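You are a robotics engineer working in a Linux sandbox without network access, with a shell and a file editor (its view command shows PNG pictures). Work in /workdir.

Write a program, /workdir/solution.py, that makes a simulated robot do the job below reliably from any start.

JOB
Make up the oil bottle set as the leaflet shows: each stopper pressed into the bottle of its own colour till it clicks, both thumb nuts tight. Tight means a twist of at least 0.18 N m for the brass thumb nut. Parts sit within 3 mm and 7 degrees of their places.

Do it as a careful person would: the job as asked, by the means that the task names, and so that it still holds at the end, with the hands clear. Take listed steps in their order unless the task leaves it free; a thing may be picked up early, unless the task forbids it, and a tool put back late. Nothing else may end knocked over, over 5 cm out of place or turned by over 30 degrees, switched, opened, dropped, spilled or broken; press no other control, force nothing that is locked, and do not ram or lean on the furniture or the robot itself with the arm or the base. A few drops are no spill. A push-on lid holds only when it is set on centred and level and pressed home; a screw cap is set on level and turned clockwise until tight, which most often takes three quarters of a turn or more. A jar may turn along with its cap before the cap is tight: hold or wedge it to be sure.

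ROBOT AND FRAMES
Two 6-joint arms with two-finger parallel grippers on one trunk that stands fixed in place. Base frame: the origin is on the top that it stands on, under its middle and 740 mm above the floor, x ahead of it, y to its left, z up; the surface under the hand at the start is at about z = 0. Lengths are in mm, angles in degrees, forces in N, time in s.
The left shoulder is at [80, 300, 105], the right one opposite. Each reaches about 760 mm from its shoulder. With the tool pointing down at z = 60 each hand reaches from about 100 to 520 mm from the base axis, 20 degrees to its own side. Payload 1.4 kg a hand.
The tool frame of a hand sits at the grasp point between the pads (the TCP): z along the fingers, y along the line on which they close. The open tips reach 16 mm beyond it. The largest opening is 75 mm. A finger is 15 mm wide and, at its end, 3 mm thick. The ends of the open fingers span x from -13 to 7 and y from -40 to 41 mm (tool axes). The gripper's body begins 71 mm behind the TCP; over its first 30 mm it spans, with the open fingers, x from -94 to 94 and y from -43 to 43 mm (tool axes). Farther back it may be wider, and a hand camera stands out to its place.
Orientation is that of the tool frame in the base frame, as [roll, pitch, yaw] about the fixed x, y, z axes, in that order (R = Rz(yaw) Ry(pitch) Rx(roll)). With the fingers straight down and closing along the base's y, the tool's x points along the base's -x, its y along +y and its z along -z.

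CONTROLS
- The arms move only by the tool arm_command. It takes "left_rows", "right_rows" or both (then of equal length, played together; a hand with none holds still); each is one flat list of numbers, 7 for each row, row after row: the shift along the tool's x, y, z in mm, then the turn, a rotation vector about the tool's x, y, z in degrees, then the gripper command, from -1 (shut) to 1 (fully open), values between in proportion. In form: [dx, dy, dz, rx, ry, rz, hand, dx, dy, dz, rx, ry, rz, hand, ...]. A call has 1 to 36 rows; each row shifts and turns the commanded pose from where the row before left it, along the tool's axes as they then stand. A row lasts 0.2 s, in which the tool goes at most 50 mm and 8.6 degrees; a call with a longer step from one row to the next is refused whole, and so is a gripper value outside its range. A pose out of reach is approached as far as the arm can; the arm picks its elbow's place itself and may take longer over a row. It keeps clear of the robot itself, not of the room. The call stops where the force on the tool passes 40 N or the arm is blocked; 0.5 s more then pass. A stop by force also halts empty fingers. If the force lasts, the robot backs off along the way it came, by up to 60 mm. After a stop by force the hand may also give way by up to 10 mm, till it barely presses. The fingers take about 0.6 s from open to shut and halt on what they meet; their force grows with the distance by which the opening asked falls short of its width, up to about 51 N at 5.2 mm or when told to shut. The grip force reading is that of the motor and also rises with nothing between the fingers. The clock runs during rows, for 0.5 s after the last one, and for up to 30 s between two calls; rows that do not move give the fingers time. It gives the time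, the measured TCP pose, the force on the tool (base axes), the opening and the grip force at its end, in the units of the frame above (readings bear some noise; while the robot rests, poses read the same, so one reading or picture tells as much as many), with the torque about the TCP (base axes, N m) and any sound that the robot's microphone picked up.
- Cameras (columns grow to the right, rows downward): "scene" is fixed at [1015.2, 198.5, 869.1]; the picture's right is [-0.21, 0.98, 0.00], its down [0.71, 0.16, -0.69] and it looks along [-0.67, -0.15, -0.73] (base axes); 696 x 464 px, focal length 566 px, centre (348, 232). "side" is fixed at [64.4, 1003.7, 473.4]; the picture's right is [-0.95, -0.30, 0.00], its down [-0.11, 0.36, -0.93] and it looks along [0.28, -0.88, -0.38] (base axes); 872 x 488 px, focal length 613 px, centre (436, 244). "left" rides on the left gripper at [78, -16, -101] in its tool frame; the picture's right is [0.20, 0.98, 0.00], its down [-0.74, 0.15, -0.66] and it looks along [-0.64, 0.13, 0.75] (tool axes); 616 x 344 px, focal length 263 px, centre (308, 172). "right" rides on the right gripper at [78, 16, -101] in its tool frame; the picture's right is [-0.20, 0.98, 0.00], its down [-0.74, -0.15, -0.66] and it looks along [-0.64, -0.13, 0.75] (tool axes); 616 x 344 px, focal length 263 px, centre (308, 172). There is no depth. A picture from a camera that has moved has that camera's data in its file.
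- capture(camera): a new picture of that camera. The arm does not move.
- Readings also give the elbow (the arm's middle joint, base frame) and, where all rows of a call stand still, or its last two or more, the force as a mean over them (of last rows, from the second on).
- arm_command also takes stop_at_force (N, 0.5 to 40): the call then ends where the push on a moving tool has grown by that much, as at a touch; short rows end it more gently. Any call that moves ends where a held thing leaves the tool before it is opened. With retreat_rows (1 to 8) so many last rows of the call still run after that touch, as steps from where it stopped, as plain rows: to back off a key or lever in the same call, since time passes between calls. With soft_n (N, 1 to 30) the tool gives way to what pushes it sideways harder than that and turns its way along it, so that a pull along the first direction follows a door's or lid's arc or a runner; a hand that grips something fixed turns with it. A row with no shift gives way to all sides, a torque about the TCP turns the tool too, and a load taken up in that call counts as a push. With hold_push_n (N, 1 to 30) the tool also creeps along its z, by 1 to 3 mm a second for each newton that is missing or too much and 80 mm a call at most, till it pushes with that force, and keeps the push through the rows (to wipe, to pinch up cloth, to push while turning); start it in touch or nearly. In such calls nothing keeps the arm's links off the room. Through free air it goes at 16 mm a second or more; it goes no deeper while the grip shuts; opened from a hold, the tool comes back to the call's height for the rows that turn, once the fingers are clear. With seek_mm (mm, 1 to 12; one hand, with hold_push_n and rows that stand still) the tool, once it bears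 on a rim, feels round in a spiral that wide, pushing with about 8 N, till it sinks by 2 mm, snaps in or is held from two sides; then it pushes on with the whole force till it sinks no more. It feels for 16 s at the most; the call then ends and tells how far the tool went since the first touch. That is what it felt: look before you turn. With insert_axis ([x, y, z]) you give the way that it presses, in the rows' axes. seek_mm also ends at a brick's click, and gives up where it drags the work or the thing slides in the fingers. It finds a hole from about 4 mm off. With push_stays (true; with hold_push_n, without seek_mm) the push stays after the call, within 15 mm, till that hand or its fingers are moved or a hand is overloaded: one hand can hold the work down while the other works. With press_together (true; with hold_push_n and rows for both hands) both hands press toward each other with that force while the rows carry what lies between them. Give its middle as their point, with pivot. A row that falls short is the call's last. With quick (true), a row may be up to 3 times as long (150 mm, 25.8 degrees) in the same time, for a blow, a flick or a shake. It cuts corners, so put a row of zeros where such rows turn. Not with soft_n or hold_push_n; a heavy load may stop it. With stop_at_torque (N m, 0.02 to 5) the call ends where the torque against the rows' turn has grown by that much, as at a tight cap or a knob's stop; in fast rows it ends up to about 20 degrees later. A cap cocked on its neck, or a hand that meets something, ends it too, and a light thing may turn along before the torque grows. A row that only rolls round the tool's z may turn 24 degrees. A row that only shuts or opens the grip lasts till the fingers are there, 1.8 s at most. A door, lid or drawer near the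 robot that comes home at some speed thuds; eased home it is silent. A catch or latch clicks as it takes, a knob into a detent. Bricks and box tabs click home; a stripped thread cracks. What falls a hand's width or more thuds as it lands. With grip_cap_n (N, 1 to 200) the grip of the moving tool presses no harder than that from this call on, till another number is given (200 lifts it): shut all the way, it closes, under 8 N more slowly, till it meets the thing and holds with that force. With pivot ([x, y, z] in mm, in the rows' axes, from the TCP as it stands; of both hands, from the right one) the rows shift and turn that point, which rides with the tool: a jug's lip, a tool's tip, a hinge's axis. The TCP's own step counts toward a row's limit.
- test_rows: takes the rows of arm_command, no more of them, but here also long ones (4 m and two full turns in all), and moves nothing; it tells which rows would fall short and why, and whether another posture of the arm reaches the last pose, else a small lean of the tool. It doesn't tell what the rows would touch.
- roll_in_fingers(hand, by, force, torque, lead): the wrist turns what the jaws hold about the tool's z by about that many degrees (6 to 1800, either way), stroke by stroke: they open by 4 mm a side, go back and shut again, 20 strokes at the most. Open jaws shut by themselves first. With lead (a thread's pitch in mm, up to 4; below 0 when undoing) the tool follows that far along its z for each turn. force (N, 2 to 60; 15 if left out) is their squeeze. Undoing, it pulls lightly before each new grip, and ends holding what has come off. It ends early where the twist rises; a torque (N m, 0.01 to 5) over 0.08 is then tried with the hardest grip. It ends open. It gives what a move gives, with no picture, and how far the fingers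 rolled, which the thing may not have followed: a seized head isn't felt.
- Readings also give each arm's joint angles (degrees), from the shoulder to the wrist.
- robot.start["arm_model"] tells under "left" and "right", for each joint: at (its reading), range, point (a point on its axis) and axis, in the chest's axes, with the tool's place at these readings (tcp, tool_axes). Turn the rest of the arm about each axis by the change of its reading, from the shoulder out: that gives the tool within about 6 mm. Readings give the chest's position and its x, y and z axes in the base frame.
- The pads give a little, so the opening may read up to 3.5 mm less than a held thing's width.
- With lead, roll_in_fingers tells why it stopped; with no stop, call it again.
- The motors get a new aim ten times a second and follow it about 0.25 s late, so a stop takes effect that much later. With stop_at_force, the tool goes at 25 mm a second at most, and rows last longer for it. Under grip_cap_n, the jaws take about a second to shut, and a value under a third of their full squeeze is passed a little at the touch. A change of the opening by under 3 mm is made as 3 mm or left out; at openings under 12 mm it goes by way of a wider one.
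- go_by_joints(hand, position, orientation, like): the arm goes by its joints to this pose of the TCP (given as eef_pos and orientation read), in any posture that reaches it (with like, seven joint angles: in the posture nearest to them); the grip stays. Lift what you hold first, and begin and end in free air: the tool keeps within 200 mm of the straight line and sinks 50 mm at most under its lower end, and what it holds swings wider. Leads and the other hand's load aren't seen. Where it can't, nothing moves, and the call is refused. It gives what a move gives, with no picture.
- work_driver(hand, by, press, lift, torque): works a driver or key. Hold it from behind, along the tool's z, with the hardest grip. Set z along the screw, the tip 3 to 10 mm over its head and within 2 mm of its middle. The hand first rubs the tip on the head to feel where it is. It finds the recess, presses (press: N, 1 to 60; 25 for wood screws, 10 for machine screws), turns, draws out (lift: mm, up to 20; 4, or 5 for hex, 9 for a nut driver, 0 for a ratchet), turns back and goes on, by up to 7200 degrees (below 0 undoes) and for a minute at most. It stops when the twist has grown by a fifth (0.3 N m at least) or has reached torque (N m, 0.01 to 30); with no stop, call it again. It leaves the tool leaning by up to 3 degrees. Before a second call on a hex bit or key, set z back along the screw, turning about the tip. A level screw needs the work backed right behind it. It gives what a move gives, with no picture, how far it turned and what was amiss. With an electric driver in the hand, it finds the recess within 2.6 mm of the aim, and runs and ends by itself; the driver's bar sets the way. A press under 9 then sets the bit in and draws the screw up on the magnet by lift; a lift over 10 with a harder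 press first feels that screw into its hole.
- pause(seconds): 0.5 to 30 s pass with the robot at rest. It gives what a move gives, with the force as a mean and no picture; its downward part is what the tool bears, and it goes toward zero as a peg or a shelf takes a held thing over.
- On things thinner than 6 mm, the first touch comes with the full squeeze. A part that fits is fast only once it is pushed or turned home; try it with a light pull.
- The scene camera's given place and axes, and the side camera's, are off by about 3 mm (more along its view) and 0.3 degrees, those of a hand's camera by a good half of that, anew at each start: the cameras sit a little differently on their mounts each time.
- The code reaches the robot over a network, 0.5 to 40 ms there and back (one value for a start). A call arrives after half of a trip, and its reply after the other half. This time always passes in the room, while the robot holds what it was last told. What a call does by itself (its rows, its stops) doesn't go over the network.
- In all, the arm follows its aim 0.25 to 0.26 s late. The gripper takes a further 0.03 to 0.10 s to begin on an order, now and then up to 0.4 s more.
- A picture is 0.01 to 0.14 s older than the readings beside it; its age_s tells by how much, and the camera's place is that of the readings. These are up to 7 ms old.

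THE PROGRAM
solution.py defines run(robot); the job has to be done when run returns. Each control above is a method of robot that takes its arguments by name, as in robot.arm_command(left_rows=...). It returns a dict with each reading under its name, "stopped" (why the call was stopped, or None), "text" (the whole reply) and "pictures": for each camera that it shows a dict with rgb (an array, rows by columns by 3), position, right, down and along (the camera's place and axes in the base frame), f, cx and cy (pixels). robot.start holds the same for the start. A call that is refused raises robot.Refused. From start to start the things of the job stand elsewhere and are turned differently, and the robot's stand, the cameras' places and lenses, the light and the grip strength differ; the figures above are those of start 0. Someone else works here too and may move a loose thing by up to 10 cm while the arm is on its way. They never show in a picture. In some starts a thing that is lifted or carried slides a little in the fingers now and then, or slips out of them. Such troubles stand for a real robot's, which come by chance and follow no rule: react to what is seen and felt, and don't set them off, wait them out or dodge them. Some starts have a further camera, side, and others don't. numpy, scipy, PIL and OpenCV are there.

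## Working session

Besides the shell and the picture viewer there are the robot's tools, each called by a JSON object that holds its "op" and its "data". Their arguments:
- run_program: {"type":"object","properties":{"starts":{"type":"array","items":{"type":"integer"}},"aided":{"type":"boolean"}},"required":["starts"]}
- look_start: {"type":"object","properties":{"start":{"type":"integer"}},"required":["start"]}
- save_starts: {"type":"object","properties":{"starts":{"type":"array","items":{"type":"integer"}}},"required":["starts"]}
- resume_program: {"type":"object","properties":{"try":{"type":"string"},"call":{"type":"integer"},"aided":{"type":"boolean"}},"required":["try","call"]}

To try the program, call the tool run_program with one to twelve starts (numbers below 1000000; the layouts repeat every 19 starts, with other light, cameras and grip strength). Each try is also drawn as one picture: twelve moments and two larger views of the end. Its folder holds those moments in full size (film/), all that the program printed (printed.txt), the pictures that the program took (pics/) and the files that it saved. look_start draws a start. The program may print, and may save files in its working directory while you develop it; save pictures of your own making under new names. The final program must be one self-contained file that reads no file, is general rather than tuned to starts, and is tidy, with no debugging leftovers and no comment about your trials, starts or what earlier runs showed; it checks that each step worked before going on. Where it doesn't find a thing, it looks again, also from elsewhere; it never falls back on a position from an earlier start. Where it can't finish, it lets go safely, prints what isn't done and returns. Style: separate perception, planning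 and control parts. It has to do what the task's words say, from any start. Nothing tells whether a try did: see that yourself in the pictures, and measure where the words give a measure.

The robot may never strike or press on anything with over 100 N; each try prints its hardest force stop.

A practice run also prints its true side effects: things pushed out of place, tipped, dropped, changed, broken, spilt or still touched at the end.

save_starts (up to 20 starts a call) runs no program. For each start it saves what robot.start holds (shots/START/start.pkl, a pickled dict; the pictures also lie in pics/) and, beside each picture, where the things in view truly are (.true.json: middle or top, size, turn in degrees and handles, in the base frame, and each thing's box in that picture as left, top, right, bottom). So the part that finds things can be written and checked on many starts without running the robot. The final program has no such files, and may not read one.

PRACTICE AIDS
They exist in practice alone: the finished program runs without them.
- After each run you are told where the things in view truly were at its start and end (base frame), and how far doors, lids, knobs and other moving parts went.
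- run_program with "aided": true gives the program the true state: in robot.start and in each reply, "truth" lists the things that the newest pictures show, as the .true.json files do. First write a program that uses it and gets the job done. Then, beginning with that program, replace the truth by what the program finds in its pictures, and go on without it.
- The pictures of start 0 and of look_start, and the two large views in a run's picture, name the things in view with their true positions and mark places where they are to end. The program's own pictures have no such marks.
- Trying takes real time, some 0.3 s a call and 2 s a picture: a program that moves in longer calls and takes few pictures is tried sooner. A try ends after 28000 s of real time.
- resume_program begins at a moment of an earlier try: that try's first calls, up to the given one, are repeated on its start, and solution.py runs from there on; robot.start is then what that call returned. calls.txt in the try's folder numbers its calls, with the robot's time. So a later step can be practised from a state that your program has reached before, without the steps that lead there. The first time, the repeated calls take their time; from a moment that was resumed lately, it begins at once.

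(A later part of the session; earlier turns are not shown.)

```bash
cd /workdir; ls; ls src dev; wc -l src/*.py; cat solution.py | head; cat dev/exp.py | head -30; cat dev/cfg.py; ls runs | tail -20
```

```text
dev
pics
runs
shots
solution.py
src
start0
v
dev:
__pycache__
an1.py
base0.py
boxpose.py
bp2.pkl
bp4.pkl
bp5.pkl
build.py
by1.py
cams.pkl
cfg.py
col.pkl
col1.py
crop.py
cuts.py
dbg.py
det1.py
dump.py
dv.py
e1.py
e2.py
e3.py
e4.py
ed.py
err1.py
err2.py
ev_old.py
exp.py
fit1.py
fit2.py
fl.py
fl2.py
fs1.py
fs2.py
fs3.py
fz1.py
fz2.py
g1.py
g2.py
g3.py
h1.py
kin0.py
lay.pkl
lay.py
lb1.py
lg1.py
lg2.py
lib.py
lt.py
m.py
mishap.py
mock.py
mont.py
mv.py
nb.py
notes.pkl
ortho.py
ov.py
par.json
pd1.py
pj.py
pl.py
plot.py
pr1.py
pr2.py
pr3.py
pr4.py
pr5.py
pr6.py
pr7.py
pr8.py
px.py
px2.py
px3.py
q1.py
q2.py
q3.py
q4.py
r69.py
rec.py
rp.py
sc.pkl
sc1.py
sc2.py
sc3.py
sh.py
sh2.py
shapes1.py
shapes2.py
sim.py
sm.py
sv.py
sw1.py
t1.py
t2.py
t3.py
t4.py
t5.py
t6.py
t7.py
t8.py
th.py
tmp_paint.py
tr.py
w1.py
why.py
z2.py
z3.py
z4.py
zo.py

src:
a_head.py
b_shapes.py
c_arm.py
d_belief.py
e_vision.py
f_world.py
g_plan.py
g_quest.py
h_control.py
j_job.py
k_flow.py
   110 src/a_head.py
   355 src/b_shapes.py
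   151 src/c_arm.py
   194 src/d_belief.py
   346 src/e_vision.py
   557 src/f_world.py
   213 src/g_plan.py
   528 src/g_quest.py
   134 src/h_control.py
   403 src/j_job.py
   289 src/k_flow.py
  3280 total
import sys; sys.path.insert(0,'/workdir/dev')
from pj import run
def nut_truth(s):
    S['r'].capture(camera=s.arm.name);tr_=S['r'].truth or []
    n=[t for t in tr_ if 'nut' in t['name']];c=[t for t in tr_ if 'caddy' in t['name']]
    n=min(n,key=lambda t:np.linalg.norm(t['centre']-s.nut.middle())) if n else None
    return (n['yaw'],n['centre'][2]) if n else None,c[0]['yaw'] if c else None
lib.probe=nut_truth
_tighten=Screwing.tighten
def tighten(s):
    a=_tighten(s)
    if a is None:
        h=s.hand;goal=h.command();h.send(h.shaken(goal,1)+[goal]*2);say('   T3 %.2f'%s.arm.torque[2],nut_truth(s))
    return a
Screwing.tighten=tighten
MOVE=True;STEPS=None
043_start1000
044_start1000
044_start1002
045_start1000
046_start1004
046_start1005
046_start1006
046_start1007
046_start1008
046_start1009
046_start1010
046_start1011
047_start1005
047_start1010
047_start1012
047_start1013
047_start1014
047_start1015
047_start1016
047_start1017
```

```bash
cd /workdir; : > dev/exp.py; cat src/a_head.py src/b_shapes.py
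```

```text
"""Makes up the oil bottle set."""
import collections
import contextlib
import functools
import itertools
import re

import cv2
import numpy as np
from scipy.linalg import block_diag
from scipy.sparse.csgraph import dijkstra
from scipy.spatial import ConvexHull
from scipy.spatial.distance import cdist
from scipy.spatial.transform import Rotation

# ======================================================================
# Geometry
# ======================================================================
RAD = np.pi / 180
UP = np.array([0.0, 0.0, 1.0])


def unit(v):
    v = np.asarray(v, float)
    return v / np.maximum(np.linalg.norm(v, axis=-1, keepdims=True), 1e-12)


def dot(a, b):
    return (a * b).sum(-1)


def rot(vector):
    return Rotation.from_rotvec(np.array(vector, float)).as_matrix()


def rotvec(matrix):
    return Rotation.from_matrix(matrix).as_rotvec()


def frame(rotation=None, place=(0, 0, 0)):
    """A 4 x 4 pose (or a stack of them)."""
    rotation = np.eye(3) if rotation is None else rotation
    place = np.asarray(place, float)
    pose = np.zeros(np.broadcast_shapes(rotation.shape[:-2], place.shape[:-1]) + (4, 4))
    pose[..., :3, :3] = rotation
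    pose[..., :3, 3] = place
    pose[..., 3, 3] = 1
    return pose


def shift(x=0.0, y=0.0, z=0.0):
    return frame(None, (x, y, z))


def turn(axis, angle):
    """The pose of a turn about coordinate axis 0, 1 or 2."""
    pose = np.zeros(np.shape(angle) + (4, 4)) + np.eye(4)
    i, j = (axis + 1) % 3, (axis + 2) % 3
    pose[..., i, i] = pose[..., j, j] = np.cos(angle)
    pose[..., j, i], pose[..., i, j] = np.sin(angle), -np.sin(angle)
    return pose


def inverse(pose):
    back = np.swapaxes(pose[..., :3, :3], -1, -2)
    return frame(back, -(back @ pose[..., :3, 3:])[..., 0])


def carry(pose, points):
    """Points taken from a pose's own axes into those of its parent."""
    points = np.asarray(points, float)
    if points.ndim == 1:
        return pose[..., :3, :3] @ points + pose[..., :3, 3]
    return points @ np.swapaxes(pose[..., :3, :3], -1, -2) + pose[..., None, :3, 3]


def nudged(pose, step):
    """The pose after a step (turn, shift) given in its own axes."""
    return pose @ frame(rot(step[:3]), step[3:])


def step_between(first, second):
    """The step (turn, shift) in the first pose's axes that leads to the second."""
    change = inverse(first) @ second
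    return np.concatenate([rotvec(change[..., :3, :3]), change[..., :3, 3]], -1)


def yaw_of(pose):
    return np.arctan2(pose[1, 0], pose[0, 0])


def wrapped(angle, period=2 * np.pi):
    return (angle + period / 2) % period - period / 2


def adjoint(pose):
    """Takes a step in a pose's own axes into those of its parent."""
    rotation = pose[:3, :3]
    return np.block([[rotation, np.zeros((3, 3))],
                     [np.cross(pose[:3, 3], rotation.T).T, rotation]])


def spread(degrees, millimetres):
    """The covariance of a step with these standard deviations."""
    return np.diag(np.r_[np.ones(3) * degrees * RAD, np.ones(3) * millimetres] ** 2)


def moved(pose, by):
    """The pose shifted along its parent's axes."""
    return frame(None, by) @ pose
# ======================================================================
# Shapes of the parts
# ======================================================================
class Solid:
    """A convex piece of a shape."""

    def __init__(self, points):
        self.points = np.asarray(points, float)
        planes = ConvexHull(self.points).equations
        self.planes = planes[np.unique(planes.round(4), axis=0, return_index=True)[1]]
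        self.middle = (self.points.min(0) + self.points.max(0)) / 2
        self.radius = np.linalg.norm(self.points - self.middle, axis=1).max()

    def depth(self, points):
        """About the distance of points from the surface, below zero inside."""
        return (points @ self.planes[:, :3].T + self.planes[:, 3]).max(-1)

    def hides(self, points, eye, grow):
        """Which points the piece, grown by so many mm, hides from the eye."""
        sight = eye - points
        part = np.clip(dot(self.middle - points, sight) / dot(sight, sight), 0, 1)
        miss = points + part[:, None] * sight - self.middle
        hidden = dot(miss, miss) < (self.radius + abs(grow)) ** 2
        if hidden.any():
            start = points[hidden] @ self.planes[:, :3].T + self.planes[:, 3] - grow
            rate = sight[hidden] @ self.planes[:, :3].T
            cross = -start / np.where(np.abs(rate) < 1e-9, 1e-9, rate)
            enter = np.where(rate <= -1e-9, cross, 0).max(1)
            leave = np.where(rate > -1e-9, cross, 1).min(1)
            hidden[hidden] = np.maximum(enter, 0) < np.minimum(leave, 1)
        return hidden


def corners(low, high):
    return np.array(list(itertools.product(*zip(low, high))), float)


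def circle(count):
    angle = (np.arange(count) + 0.5) * 2 * np.pi / count
    return np.stack([np.cos(angle), np.sin(angle), 0 * angle], 1)


def section(count, square):
    """Outward directions round a circle or a rounded square, and the square's own points."""
    out = circle(count)
    if not square:
        return out, 0 * out
    corner, flat = out[:count // 4:2], np.linspace(0.8, -0.8, 7)[:, None]
    out = np.vstack([corner, 0 * flat + (0, 1, 0)])
    flat = np.vstack([np.sign(corner), flat * (1, 0, 0) + (0, 1, 0)])
    return [np.vstack(carry(turn(2, np.arange(4) * np.pi / 2), part)) for part in (out, flat)]


def mirrored(low, high, axes=(0, 1)):
    signs = itertools.product(*[(1, -1) if k in axes else (1,) for k in range(3)])
    return [(np.multiply(low, sign), np.multiply(high, sign)) for sign in signs]


class Shape:
    """Solids, sharp edges and smooth skins of a thing, in its own axes.

    An edge sample is a row of point, tangent, the normals of its two faces and
    its paint.  A skin is a grid of points with their normals."""

    def __init__(self):
        self.solids, self.skins = [], []
        self.edges = np.zeros((0, 13))

    def _edge(self, points, tangent, first, second, paint):
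        rows = np.broadcast_arrays(points, tangent, first, second)
        rows = np.hstack([*rows, np.full((len(points), 1), PAINTS.index(paint))])
        self.edges = np.vstack([self.edges, rows])

    def boxes(self, boxes, paint, spacing=3.0):
        """Adds boxes (low corner, high corner) as one piece, without seams."""
        solids = [Solid(corners(*box)) for box in boxes]
        self.solids += solids
        axes = np.eye(3)
        for box, along, sides in itertools.product(boxes, range(3), np.ndindex(2, 2)):
            low, high = np.sort(np.array(box, float), axis=0)
            count = max(1, int((high - low)[along] / spacing))
            points = np.zeros((count, 3))
            points[:, along] = low[along] + (np.arange(count) + 0.5) * (high - low)[along] / count
            normals = []
            for axis, side in zip(((along + 1) % 3, (along + 2) % 3), sides):
                points[:, axis] = (low, high)[side][axis]
                normals.append(axes[axis] * (2 * side - 1))
            filled = [np.min([s.depth(points + 0.2 * (a * normals[0] + b * normals[1]))
                              for s in solids], 0) < 0 for a, b in ((1, -1), (-1, 1), (1, 1))]
            self._edge(points[~np.any(filled, 0)], axes[along], *normals, paint)
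            for k in (0, 1):
                hollow = filled[k] & filled[2] & ~filled[1 - k]
                self._edge(points[hollow], axes[along], -normals[k], normals[1 - k], "crease")
        return self

    def rim(self, radius, z, first, second, paint, at=(0, 0, 0), square=0.0):
        """Adds a round edge between two faces with normals (outward, up)."""
        out, flat = section(4 * int(np.clip(radius * 0.8, 4, 14)), square)
        points = np.add(at, radius * out + square * flat + z * UP)
        faces = [out * a + UP * b for a, b in (first, second)]
        self._edge(points, np.cross(UP, out), *faces, paint)
        return self

    def turned(self, profile, paint, at=(0, 0, 0)):
        """Adds a turned body.  Its profile runs up the outside in rows of radius, height
        and, where the section is a rounded square, half the length of its flats."""
        rows = np.array([(*row, 0)[:3] for row in profile], float)
        run = np.diff(rows, axis=0)
        normal = unit(np.stack([run[:, 1], -run[:, 0] - run[:, 2]], 1))
        sharp = dot(normal[:-1], normal[1:]) < np.cos(48 * RAD)
        for k in np.flatnonzero(sharp):
            convex = normal[k, 0] * normal[k + 1, 1] > normal[k, 1] * normal[k + 1, 0]
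            self.rim(*rows[k + 1, :2], normal[k], normal[k + 1], paint if convex else "crease",
                     at, rows[k + 1, 2])
        out, flat = section(48, rows[:, 2].any())
        for piece in np.split(np.arange(len(run)), np.flatnonzero(sharp) + 1):
            levels = []
            for k in piece:
                count = max(2, int(np.hypot(*run[k, :2]) / 2.0))
                levels += [rows[k] + run[k] * (n + 0.5) / count for n in range(count)]
            radius, z, square = np.array(levels).T[:, :, None, None]
            if np.ptp(z) > 1 and radius.max() > 0 and run[piece, 1].sum() > 0:
                grid = np.add(at, radius * out + square * flat + z * UP)
                rise = np.gradient(grid, axis=0)
                self.skins.append((grid, unit(np.cross(np.cross(UP, out), rise)),
                                   PAINTS.index(paint)))
        return self

    def plug(self, profile, at=(0, 0, 0)):
        """Adds the convex solid round a turned profile."""
        out = circle(16)
        self.solids.append(Solid(np.vstack([
            np.add(at, row[0] * out + row[1] * UP + (*row, 0)[2] * np.sign(out))
            for row in profile])))
        return self

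    def tube(self, inner, outer, low, high):
        out = circle(12)
        for pair in zip(out, np.roll(out, 1, 0)):
            self.solids.append(Solid([r * o + z * UP for o in pair for r in (inner * 1.03, outer)
                                      for z in (low, high)]))
        return self

    def join(self, other, at):
        """Adds the solids and sharp edges of another shape."""
        self.solids += [Solid(solid.points + at) for solid in other.solids]
        self.edges = np.vstack([self.edges, other.edges + np.r_[at, np.zeros(10)]])
        return self

    def outline(self, eye):
        """The edges that face an eye: points, the normals of the planes through them and the
        eye (pointing off the thing), their paints, and whether each lies on the silhouette."""
        points, tangent, first, second = (self.edges[:, k:k + 3] for k in (0, 3, 6, 9))
        paint = self.edges[:, 12].astype(int)
        sight = unit(eye - points)
        facing = np.stack([dot(first, sight), dot(second, sight)])
        hollow = paint == CREASE
        seen = np.where(hollow, facing.min(0) > 0.15, facing.max(0) > 0.02)
        seen &= (facing.min(0) < 0.02) & (paint != FAINT) | (facing.min(0) > 0.12)
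        across = np.cross(tangent, sight)
        seen &= dot(across, across) > 0.04
        across = unit(across) * np.where(dot(across, first + second) < 0, -1, 1)[:, None]
        found = [(points[seen], across[seen], paint[seen], (facing.min(0) < 0.02)[seen])]
        for grid, normal, colour in self.skins:
            lean = dot(normal, eye - grid)
            for axis in (0, 1):
                here = np.nonzero(lean * np.roll(lean, -1, axis) < 0)
                if axis == 0:
                    here = tuple(index[here[0] < len(lean) - 1] for index in here)
                beside = list(here)
                beside[axis] = (here[axis] + 1) % lean.shape[axis]
                beside = tuple(beside)
                part = (lean[here] / (lean[here] - lean[beside]))[:, None]
                found.append((grid[here] + part * (grid[beside] - grid[here]),
                              unit(normal[here] + part * (normal[beside] - normal[here])),
                              np.full(len(part), colour), np.ones(len(part), bool)))
        return [np.concatenate(column) for column in zip(*found)]


CREASE, FAINT = 0, 1
PAINTS = ("crease", "faint", "oak", "beech", "brass", "pale", "dark",
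          "green", "blue", "black", "white")
STUDS = (-82, 82)
THREAD_PITCH, THREAD_LENGTH = 1.0, 6.2


def caddy_shape():
    boxes = [((-94, -68, 0), (94, 68, 9)),
             *mirrored((2.6, 57, 1), (68, 68, 45)), *mirrored((-9, 62.6, 1), (9, 68, 45), [1]),
             *mirrored((57, 3.4, 1), (68, 68, 45)), *mirrored((62.6, -9, 1), (68, 9, 45), [0]),
             *mirrored((73.4, -10.5, 1), (90.8, 10.5, 184.2), [0])]
    shape, stud = Shape().boxes(boxes, "oak"), [(2.9, 184.2), (2.9, 208), (2.1, 209.1), (0, 209.1)]
    for x in STUDS:
        shape.turned(stud, "brass", (x, 0, 0)).plug(stud[:3], (x, 0, 0))
    return shape


def bottle_shape(paint):
    body = [(7.5, 2.5, 17.3), (7.5, 81, 17.3), (7.6, 85.5, 16.6), (8.5, 89, 13), (12, 94.5, 1.5)]
    neck = [(11.8, 97), (11.8, 128), (8.5, 128), (8.5, 100)]
    return (Shape().turned([(0, 2.5, 17.3), *body, *neck], paint).plug(body)
            .tube(8.5, 11.8, 92, 128))


def ring_shape(inner, outer, low, high, paint):
    middle = (inner, (low + high) / 2)
    profile = [middle, (inner, low), (outer, low), (outer, high), (inner, high), middle]
    return Shape().turned(profile, paint).tube(inner, outer, low, high)


def nut_shape():
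    boss, wheel = [(6.6, 0), (6.6, 4)], [(12.7, 4), (12.7, 16)]
    profile = [(3.2, 8), (3.2, 0), *boss, *wheel, (3.2, 16), (3.2, 8)]
    return Shape().turned(profile, "brass").tube(3.2, 12.7, 4, 16).plug(boss)


def stopper_shape(paint):
    head, cork = [(13.1, 0), (13.1, 12.8), (8.5, 17.6)], [(5.9, -16), (7.9, -12.6), (7.9, 0)]
    return (Shape().turned([(7.9, 0), *head, (0, 18)], paint).turned([(0, -16), *cork], "oak")
            .rim(13.1, 12.8, (1, 0), (0.7, 0.7), "faint")
            .rim(8.4, 17.8, (0.7, 0.7), (0, 1), "faint")
            .rim(7.9, -0.1, (1, 0), (0, -1), "crease").plug(head).plug(cork))


def divider_shape(half, slot, band, paint):
    return Shape().boxes([((-61.5, -half, band[0]), (61.5, half, band[1])),
                          *mirrored((slot, -half, 0), (61.5, half, 56), [0])], paint)


def bar_shape(size, holes, radius, paint):
    shape = Shape().boxes([(np.multiply(size, (-0.5, -0.5, 0)), np.multiply(size, (0.5, 0.5, 1)))],
                          paint)
    for x in holes:
        shape.rim(radius, size[2], (0, 1), (-1, 0), paint, (x, 0, 0))
    return shape


def rest_shape():
    return Shape().boxes([((-66.7, -21.7, 0), (66.7, 21.7, 4)),
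                          *mirrored((53.2, -21.7, 1), (66.7, 21.7, 23), [0])], "beech")


def leaflet_shape():
    shape = Shape().boxes([((-211, 0, 0), (211, 2, 299))], "white", 8)
    return shape.join(Shape().boxes([((78, -0.5, 12), (175, 0, 83))], "oak", 5), (0, 0, 0))


class Kind:
    """A sort of thing.

    hull: boxes (low corner, high corner, radius of the upright edges) that hold it.
    rests: its poses on the table, but for their place and turn; the commonest first.
    odds: for each rest, how much a good fit counts.
    turns: how many turns about its own z look alike.
    mark: a point of it and the paint that shows there."""

    def __init__(self, shape, hull, turns, mark, rests=(np.eye(4),), carries=(), most_lean=0,
                 weight=0.1, odds=(1, 0.85, 0.85)):
        self.shape, self.turns, self.mark, self.rests = shape, turns, mark, rests
        self.most_lean, self.weight, self.odds = most_lean, weight, odds
        low, high, self.rounding = (np.array(column, float) for column in zip(*hull))
        self.middles, self.halves = (low + high) / 2, np.abs(high - low) / 2
        self.bounds = corners((self.middles - self.halves).min(0),
                              (self.middles + self.halves).max(0))
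        self.middle, self.size = self.bounds.mean(0), np.linalg.norm(np.ptp(self.bounds, axis=0))
        self.carries, self.loaded = carries, Shape().join(shape, (0, 0, 0)) if carries else shape
        for name, at in carries:
            self.loaded.join(KINDS[name].shape, at)

    def is_upset(self, pose):
        """Whether it lies otherwise than it does if it hasn't fallen."""
        return abs(pose[2, 2] - self.rests[0][2, 2]) > 0.6

    def nearest_rest(self, pose):
        return min(self.rests, key=lambda rest: abs(rest[2, 2] - pose[2, 2]))

    def touching(self, rotation):
        """The pose in which it touches the table, turned so."""
        points = np.vstack([solid.points for solid in self.shape.solids])
        return frame(rotation, -UP * (points @ rotation[2]).min())

    def period(self, rest):
        """After how many degrees about the upright it looks alike, resting so."""
        return 360 / self.turns if abs(rest[2, 2]) > 0.99 else 360

    def balls(self):
        """Balls (middle, radius) that roughly fill the hull."""
        balls = []
        for middle, half in zip(self.middles, self.halves):
            radius = max(half.min(), half.max() / 9)
            spans = [np.linspace(-h, h, int(h / radius + 1.7))
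                     for h in np.maximum(half - radius, 0)]
            balls += [(*(middle + at), radius * 1.1) for at in itertools.product(*spans)]
        return np.array(balls)

    def distance(self, points):
        """How far points in its axes lie outside the hull."""
        out = np.abs(points[..., None, :] - self.middles) - self.halves
        flat = out[..., :2] + self.rounding[:, None]
        flat = (np.linalg.norm(np.maximum(flat, 0), axis=-1) + np.minimum(flat.max(-1), 0)
                - self.rounding)
        high = out[..., 2]
        return (np.hypot(np.maximum(flat, 0), np.maximum(high, 0))
                + np.minimum(np.maximum(flat, high), 0)).min(-1)


def block(x, y, low, high, rounding=0, at=0):
    return (at - x, -y, low), (at + x, y, high), rounding


def disc(radius, low, high, at=0):
    return block(radius, radius, low, high, radius, at)


def lying(height, tilt=90):
    return shift(z=height) @ turn(1, tilt * RAD)


COLOURS = ("black", "green", "blue", "white")
KINDS = {}
KINDS["caddy"] = Kind(caddy_shape(), [
    block(94, 68, 0, 9), *[(*box, 0) for box in mirrored((57, -68, 0), (68, 68, 45), [0])
                           + mirrored((-68, 57, 0), (68, 68, 45), [1])],
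    *[block(9, 10.5, 0, 184.2, 0, x) for x in STUDS], *[disc(3, 184, 209, x) for x in STUDS]],
    2, ((0, 0, 30), "oak"), most_lean=15, weight=3.8)
KINDS["pale divider"] = Kind(divider_shape(3, 2.6, (0, 28), "pale"), [block(61.5, 3, 0, 56)],
                             2, ((0, 0, 20), "pale"), [shift(z=3) @ turn(0, np.pi / 2)])
KINDS["dark divider"] = Kind(divider_shape(2, 3.6, (28, 56), "dark"), [block(61.5, 2, 0, 56)],
                             2, ((0, 0, 36), "dark"), [shift(z=2) @ turn(0, np.pi / 2)])
KINDS["handle"] = Kind(bar_shape((192, 22, 12), STUDS, 4, "oak"), [block(96, 11, 0, 12)],
                       2, ((0, 0, 6), "oak"), weight=0.4)
KINDS["rack"] = Kind(bar_shape((150, 90, 20), (), 0, "beech"), [block(75, 45, 0, 20)],
                     1, ((0, 0, 20), "beech"),
                     carries=(("pale divider", (0, -24, 6)), ("dark divider", (0, 24, 6))))
KINDS["rest"] = Kind(rest_shape(), [block(67, 22, 0, 4), block(7, 22, 0, 23, 0, -60),
                                    block(7, 22, 0, 23, 0, 60)],
                     2, ((0, 0, 29), "oak"), carries=(("handle", (0, 0, 23)),))
KINDS["block"] = Kind(bar_shape((210, 40, 24), (-78, -26, 26, 78), 9.5, "beech"),
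                      [block(105, 20, 0, 24)], 2, ((0, 0, 24), "beech"))
KINDS["leaflet"] = Kind(leaflet_shape(), [((-212, -2, -5), (212, 30, 300), 0)],
                        1, ((126, 0, 48), "oak"), [turn(0, -29.5 * RAD)])
KINDS["collar"] = Kind(ring_shape(13.8, 19.9, 0, 11, "oak"), [disc(20, 0, 11)], 24,
                       ((0, 0, 8), "oak"), [np.eye(4), lying(19.9)])
KINDS["nut"] = Kind(nut_shape(), [disc(13, 0, 16)], 24, ((0, 0, 12), "brass"),
                    [np.eye(4), lying(12.2), lying(16, 180)], weight=0.4, odds=(1, 0.85, 1.5))
for _colour in COLOURS:
    KINDS[_colour + " bottle"] = Kind(
        bottle_shape(_colour),
        [block(25, 25, 0, 87, 7), block(19, 19, 80, 93, 10), disc(12, 90, 128)],
        4, ((0, 0, 50), _colour), [np.eye(4), lying(24.8)], most_lean=35, weight=2.3)
    KINDS[_colour + " stopper"] = Kind(
        stopper_shape(_colour), [disc(13.2, 0, 18), disc(8, -16, 0)], 24,
        ((0, 0, -8), "oak") if _colour in ("white", "black") else ((0, 0, 8), _colour),
        [lying(13.3, 93), lying(12.2, 69), lying(18, 180)])
```

```bash
cd /workdir; cat src/j_job.py
```

```text
# ======================================================================
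# Control: moving about, taking and setting down
# ======================================================================
PRESSES = (11, 15, 19, 23, 27, 31)


class Worker:
    """One arm with its hand and camera, and the simple things that it can do.

    low: whether the hand is down at its work.
    clumsy: whether it holds a thing so badly that this is best put down and taken anew."""

    def __init__(self, robot, world, arm, crew):
        self.world, self.arm, self.crew = world, arm, crew
        self.hand, self.low = Hand(robot, world, arm), False
        self.origin, self.width, self.clumsy = None, None, False

    def partner(self):
        return self.crew[self.world.partner(self.arm)]

    def load(self):
        return next((thing for thing in self.world.known() if thing.parent is self.arm), None)

    def go(self, goal, width=None):
        """Goes to joint angles by a free way, after the other arm has parked."""
        self.partner().park()
        self.move(goal, width)

    def park(self):
        if joint_distance(self.arm.joints, parking(self.arm.side)) > 3 * RAD:
            self.move(parking(self.arm.side))

    def move(self, goal, width=None):
        """Goes to joint angles by a free way, and opens the fingers there."""
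        space = Planner(self.world).space(self.arm, self.arm.opening, self.load(), True,
                                          [self.world.partner(self.arm).joints])
        way = find_way(space, self.hand.joints(), goal) if joint_room(goal) > -0.5 * RAD else None
        if way is None:
            raise NoWay("no free way for the %s arm" % self.arm.name)
        self.hand.travel(way, 0.7 if self.load() else 1.0)
        if width and width != self.hand.width:
            self.hand.grip(width)

    def up(self, tool):
        return UP if self.load() else way_up(tool)

    def over(self, tool, least, most):
        """The joint angles that hold the tool as high over a pose as is handy."""
        heights = np.linspace(most, least, 8)
        joints = self.arm.joints_to(moved(tool, np.outer(heights, self.up(tool))))
        return joints[np.argmax(np.minimum(joint_room(joints), 1.5 * RAD))]

    def line(self, tool, start, end, step):
        """The joint angles, a row apart, on the way up through a tool pose."""
        heights = np.linspace(start, end, int(abs(end - start) / step) + 2)[1:]
        joints = self.arm.joints_to(moved(tool, np.outer(heights, self.up(tool))))
        joints = joints[joint_room(joints) > -1.5 * RAD]
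        if not len(joints):
            raise Setback("that is out of the %s arm's reach" % self.arm.name)
        return within_range(joints, 0.3 * RAD)

    def hover(self, tool, height):
        self.hand.settle(self.line(tool, height + 1, height, 9)[-1])

    def rise(self, least, most):
        """Lifts the tool."""
        tool, self.low = self.arm.where(), False
        top = np.linalg.norm((self.arm.tool_at(self.over(tool, least, most)) - tool)[:3, 3])
        self.hand.glide(self.line(tool, 0, np.nan_to_num(top, nan=least), 6), shake=0.8)

    def sight(self, *things, nudges=(0, 3, 10), everywhere=False):
        """Looks at things through the cameras that are near them, and through the others if one
        isn't seen.  Gives for each a fit, False if it is missing, or None without a good view."""
        world, own = self.world, self.arm.name
        names = [name for name in world.cameras if name != own and world.faces(name, things[-1])]
        near = [own] + [name for name in names if everywhere or world.faces(name, things[-1], 420)]
        far, extras = [name for name in names if name not in near], max(0, 3 - len(things))
        fits = world.look(near, *things, extras=extras, nudges=nudges)
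        if far and not all(fits):
            others = world.look(far, *things, extras=extras, nudges=nudges)
            fits = [fit if fit or other is None else other for fit, other in zip(fits, others)]
        return fits

    def watch(self, points, postures):
        """Takes the idle hand's camera to where it sees the other hand's work from the side."""
        goal = Planner(self.world).vantage(self.arm, points, postures)
        if goal is not None:
            with contextlib.suppress(NoWay):
                self.move(goal, 75)

    def view(self, points, near, distance, **wishes):
        """Takes the hand's camera to where it sees these points; tells whether it could."""
        held, planner = self.load(), Planner(self.world)
        space = planner.space(self.arm, self.arm.opening if held else 75, held, True)
        goal = planner.viewpoint(space, points, near, distance, **wishes)
        if goal is not None:
            self.go(goal, None if held else 75)
        return goal is not None

    def examine(self, thing, near):
        """Has a close look at a thing from a little way off these joint angles."""
        axis = thing.where()[:3, 2] * (1, 1, 0)
        if not self.view(thing.points(), near, 170 + thing.kind.size / 2, shunned=axis):
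            return
        world, family = self.world, [*thing.carriers(), thing]
        if len(family) == 1 and thing.kind.size < 150:
            if world.recheck(self.arm.name, thing) is not False:
                return
        elif self.sight(*family, nudges=(0, 3, 12, 45))[-1]:
            return
        elif len(family) > 1:
            fit = world.look([self.arm.name], *family)[-1]
            world.judge(world.pictures[0], thing, fit)
        raise Setback("the %s isn't where it was" % thing.name)

    def reach(self, move):
        """Brings the open fingers round a thing; gives the tool's pose in the thing's axes."""
        try:
            return self.approach(move)
        except Setback:
            move.thing.fumbles.append((self.arm, move.thing.where() @ move.hold))
            raise

    def approach(self, move):
        arm, thing, hand = self.arm, move.thing, self.hand
        lift, first = grasps_of(thing.name).lift, thing.where()

        def tool():
            spin = yaw_of(inverse(thing.where()) @ first) if thing.kind.turns == 4 else 0
            return thing.where() @ turn(2, spin) @ move.hold

        hand.grip(move.width + 2 * move.spare)
        self.go(self.over(tool(), lift, lift + 20))
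        for attempt in range(4):
            if not self.sight(*thing.carriers()[-1:], thing)[-1]:
                if thing.parent is None and is_loose(thing):
                    self.world.recheck(arm.name, thing)
                raise Setback("the %s isn't where it was" % thing.name)
            aside = np.cross((tool() - arm.where())[:3, 3], self.up(tool()))
            if attempt and np.linalg.norm(aside) < 1.5:
                break
            self.hover(tool(), lift - 4)
        self.low, self.width = True, move.width
        hand.glide(self.line(tool(), lift - 4, 0, 4), shake=1.0)
        self.world.look([arm.name], thing, extras=1)
        self.close_in(tool(), thing)
        return inverse(thing.where()) @ tool()

    def close_in(self, tool, thing):
        """Goes the last bit to a tool pose.  The table may hold a slanting hand up by its lower
        finger; the hand gets deeper with the fingers less open."""
        arm, up = self.arm, way_up(tool)
        balls = hand_balls(arm.side, round(arm.opening))
        sunk = max(0, (balls[:, 3] - carry(tool, balls[:, :3])[:, 2]).max())
        if np.linalg.norm((tool - arm.where())[:3, 3]) > 1.5:
            if sunk > 3:
                self.hand.grip(self.width + 4)
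            self.hand.settle(self.line(tool, 1, 0, 9)[-1], strength=0.7)
        off = (arm.where() - tool)[:3, 3]
        say("  off", off, "sunk %.1f" % sunk)
        off -= up / up[2] * np.clip(off[2], 0, 1.3 * sunk)
        if np.linalg.norm(off / (4, 4, 7.5)) > 1:
            raise Setback("the %s hand doesn't get to the %s" % (arm.name, thing.name))

    def take(self, move):
        """Picks a thing up."""
        thing, lift = move.thing, grasps_of(move.thing.name).lift
        hold = self.reach(move)
        self.origin = thing.parent, thing.pose, thing.freedom
        self.clumsy = step_between(self.arm.where(), thing.where() @ hold)[5] > 7
        self.world.note_grasp(self.arm, thing, hold)
        self.hand.grip(0)
        say("gripped", thing.name, "opening", self.arm.opening)
        self.hand.weight = thing.kind.weight
        self.rise(lift, lift + 15)
        self.check_hold(thing)

    def holds(self):
        return -4.5 < self.arm.opening - self.width < 5

    def check_hold(self, thing, *others, everywhere=False, slip=7):
        """Measures a held thing, which may have slipped by some mm, and other things beside it."""
        if not self.holds():
            raise Setback("the %s isn't in the fingers" % thing.name)
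        seen = self.sight(*others, thing, nudges=(0, 2, slip), everywhere=everywhere)
        if others and not any(seen[:-1]):
            raise Setback("the %s isn't where it was" % others[-1].name)

    def open_up(self):
        self.hand.weight = 0.0
        self.hand.glide(self.hand.joints()[None], shake=0.7)
        self.hand.grip(self.width + 2 * NARROW + 1)

    def let_go(self, seat):
        """Opens the fingers and notes the thing as lying in its seat."""
        self.open_up()
        self.world.note_release(seat.holder, seat, seat.spin)

    def withdraw(self):
        """Makes ready for a new attempt: notes what has left the fingers and lifts the hand."""
        thing = self.load()
        if thing and not self.holds():
            self.hand.weight = 0.0
            thing.fumbles.append((self.arm, self.arm.where()))
            parent, pose, freedom = self.origin
            if parent and np.linalg.norm((parent.where() @ pose - thing.where())[:2, 3]) < 15:
                thing.put(parent, pose, 9 * freedom, freedom)
            else:
                self.world.lose(thing)
        if self.low:
            if not self.load():
                self.open_up()
            self.rise(30, 65)

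    def press(self):
        """Presses down what the fingers hold, harder stroke by stroke; tells whether it clicked."""
        stroke = np.array([0.25, 0.5, 0.75, 0.92, 1, 1, 1, 0.7, 0.35, 0])
        joints = np.tile(self.hand.joints(), (len(stroke), 1))
        for force in PRESSES:
            self.hand.sounds = []
            self.hand.glide(joints, shake=0.5, push=force * stroke)
            say("  pressed", force, self.hand.sounds, self.arm.reading[:3, 3], self.arm.force)
            if {"snap", "click"} & set(self.hand.sounds):
                return True
        return False


class Screwing:
    """Turns a nut clockwise on its stud, the hand swinging round it stroke by stroke."""

    TIGHT, PUSH = 0.18, 8.0

    def __init__(self, worker, seat, move, span):
        self.worker, self.arm, self.hand = worker, worker.arm, worker.hand
        self.seat, self.move, self.span, self.nut = seat, move, span, move.thing

    def joints(self, start, end):
        angles = np.linspace(start, end, int(abs(end - start) / (7.5 * RAD)) + 2)[1:]
        tools = self.nut.where() @ turn(2, -angles) @ self.move.hold
        return within_range(self.arm.joints_to(tools))

    def grip(self, force):
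        self.hand.grip(0, force)
        if not self.worker.holds():
            raise Setback("the nut isn't in the fingers")

    def run_down(self, angle):
        """One stroke with a light grip, which slips once the nut is down."""
        self.grip(LIGHT_GRIP)
        self.hand.glide(self.joints(0, angle), shake=0.4, push=1.5)
        self.swing_back(angle)

    def tighten(self):
        """One stroke with a hard grip, in short steps, bearing down so that the caddy stays put.
        Gives the angle turned, or None once the nut has borne well over the twist that makes it
        tight: briefly a lot more, or somewhat more for long."""
        self.grip(HARDEST_GRIP)
        angle, strained, twists = 0.0, 0.0, [0.0] * 4
        while angle < self.span - 3 * RAD:
            step = (3 if twists[-1] < 0.7 * self.TIGHT else 1.5) * RAD
            angle += step
            twists.append(self.hand.twist(self.joints(angle, angle)[0], self.PUSH))
            say("   twist %.1f T %.2f" % (angle / RAD, twists[-1]), self.arm.force, probe(self))
            borne = np.mean(twists[-4:]) / self.TIGHT
            strained += step * (borne > 1.35)
            if borne > 1.8 or min(twists[-2:]) > 2.3 * self.TIGHT or strained > 30 * RAD:
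                return None
        return angle

    def swing_back(self, angle):
        world, nut, move = self.worker.world, self.nut, self.move
        self.hand.glide(self.joints(angle, angle), shake=0.4)
        self.hand.grip(move.width + 2 * move.spare)
        self.seat.turned += angle / (2 * np.pi)
        world.note_turn(nut, self.seat, angle)
        self.hand.glide(self.joints(angle, 0), shake=0.8)
        if not self.worker.sight(world["caddy"], world["handle"], nut, nudges=(0, 3))[-1]:
            raise Setback("the nut isn't where it was")
        say("  stroke %.1f" % self.seat.turned, nut.pose[:3, 3], world["handle"].pose[:3, 3])
        if np.linalg.norm((nut.where() @ move.hold - self.arm.where())[:3, 3]) > 1.5:
            self.hand.settle(self.joints(0, 0)[0], strength=0.7)

    def carry_out(self):
        """Tells whether the nut came tight."""
        self.worker.reach(self.move)
        while (left := THREAD_LENGTH / THREAD_PITCH - self.seat.turned) > 0.06:
            self.run_down(min(self.span, 2 * np.pi * left))
        for _ in range(int(4 * np.pi / self.span) + 1):
            angle = self.tighten()
            if angle is None:
                return True
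            self.swing_back(angle)
        return False


class Insertion:
    """Brings a held thing down into its seat, by eye and by feel."""

    PECKS = 14

    def __init__(self, worker, thing, seat, spin):
        self.worker, self.world, self.arm, self.hand = worker, worker.world, worker.arm, worker.hand
        self.thing, self.seat, self.spin, self.aside = thing, seat, spin, np.eye(4)
        support = seat.support
        self.supports = [*support.carriers(), support, *seat.beside] if support else []
        self.planned = self.tool()

    def goal(self):
        return self.seat.place() @ self.aside @ self.spin

    def tool(self):
        return self.goal() @ inverse(self.thing.pose)

    def above(self):
        return self.worker.over(self.tool(), self.seat.lift, self.seat.lift + 18)

    def offsets(self):
        """How far points all over the thing lie from where they are to go."""
        points = self.thing.points()
        return points - carry(self.goal() @ inverse(self.thing.where()), points)

    def height(self):
        return self.offsets()[:, 2].mean()

    def miss(self):
        return np.linalg.norm(self.offsets()[:, :2], axis=1).max()

    def look(self, **options):
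        self.worker.check_hold(self.thing, *self.supports, **options)
        say("   miss", step_between(self.goal(), self.thing.where()) * DEG, "F", self.arm.force)
        turned = np.linalg.norm(step_between(self.planned, self.tool())[:3])
        if self.seat.support and turned > 9 * RAD:
            raise Setback("the %s has turned in the fingers" % self.thing.name)

    def call_witness(self):
        """Has the other hand's camera watch, as one camera tells little about depth."""
        gate = self.seat.gates[0]
        postures = self.arm.joints_to(moved(self.tool(), np.outer((gate + 4, 0, gate + 50), UP)))
        if not np.isfinite(postures[0]).all():
            return
        postures = postures[np.isfinite(postures).all(1)]
        if self.seat.is_pressed():
            postures = np.vstack([postures, self.hand.led(postures[:2], PRESSES[-1])])
        points = self.thing.points() - self.offsets()
        points = np.vstack([points + (gate + 4) * UP, points[::2] + (gate - 10) * UP])
        self.worker.partner().watch(points, postures)

    def lower(self, end, step):
        self.hand.glide(self.worker.line(self.tool(), self.height(), end, step))

    def align(self, height):
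        for _ in range(3):
            self.worker.hover(self.tool(), height)
            self.look()
            if self.miss() < self.seat.play + 0.5:
                break

    def pattern(self, number):
        """How far aside to aim in this try: not at all at first, then along a widening spiral."""
        radius = (self.seat.play + 0.4) * np.sqrt(max(number - 1, 0))
        twist = np.sin(4.1 * number) * radius / self.thing.kind.size * (self.thing.kind.turns < 24)
        return shift(radius * np.cos(2.4 * number), radius * np.sin(2.4 * number)) @ turn(2, twist)

    def pass_gate(self, gate):
        """Gets the thing past one rim.  Where it bears on it, it is lifted and aimed anew."""
        over = gate + 4
        for number in range(self.PECKS):
            if not over - 1.5 < self.height() < over + 5:
                self.lower(over, 5)
            self.aside = self.pattern(number)
            if number or gate == self.seat.gates[0]:
                self.align(over)
            self.lower(max(gate - 9, -2), 1.3)
            self.world.note_touch(self.arm)
            if self.height() < gate - 5:
                self.look()
            say("  gate", gate, number, "height %.1f" % self.height())
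            if self.height() < gate - 5:
                self.aside = np.eye(4)
                return self.world.note_inside(self.thing, self.seat)
            over = np.clip(self.height(), gate, gate + 6) + 4
            self.world.note_bump(self.thing, self.seat)
        self.worker.clumsy = True
        raise Setback("the %s doesn't go in" % self.thing.name)

    def carry_out(self):
        self.worker.go(self.above())
        self.seat.assign(self.thing, self.spin)
        if self.seat.gates:
            self.call_witness()
        self.look(everywhere=bool(self.supports))
        self.worker.low = True
        for gate in self.seat.gates:
            self.pass_gate(gate)
        rests = self.seat.support and not self.seat.early
        self.lower(self.seat.early - (4.5 if rests else 2), 3.5)
        self.world.note_touch(self.arm)
        self.look(slip=2 if self.seat.is_pressed() else 7)
        height = self.height() - self.seat.early
        say("  down %.1f" % height)
        if height > 7 or rests and (height < -3 or self.miss() > 5):
            self.worker.clumsy = self.thing.fell = True
            raise Setback("the %s doesn't come to rest in its place" % self.thing.name)
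```

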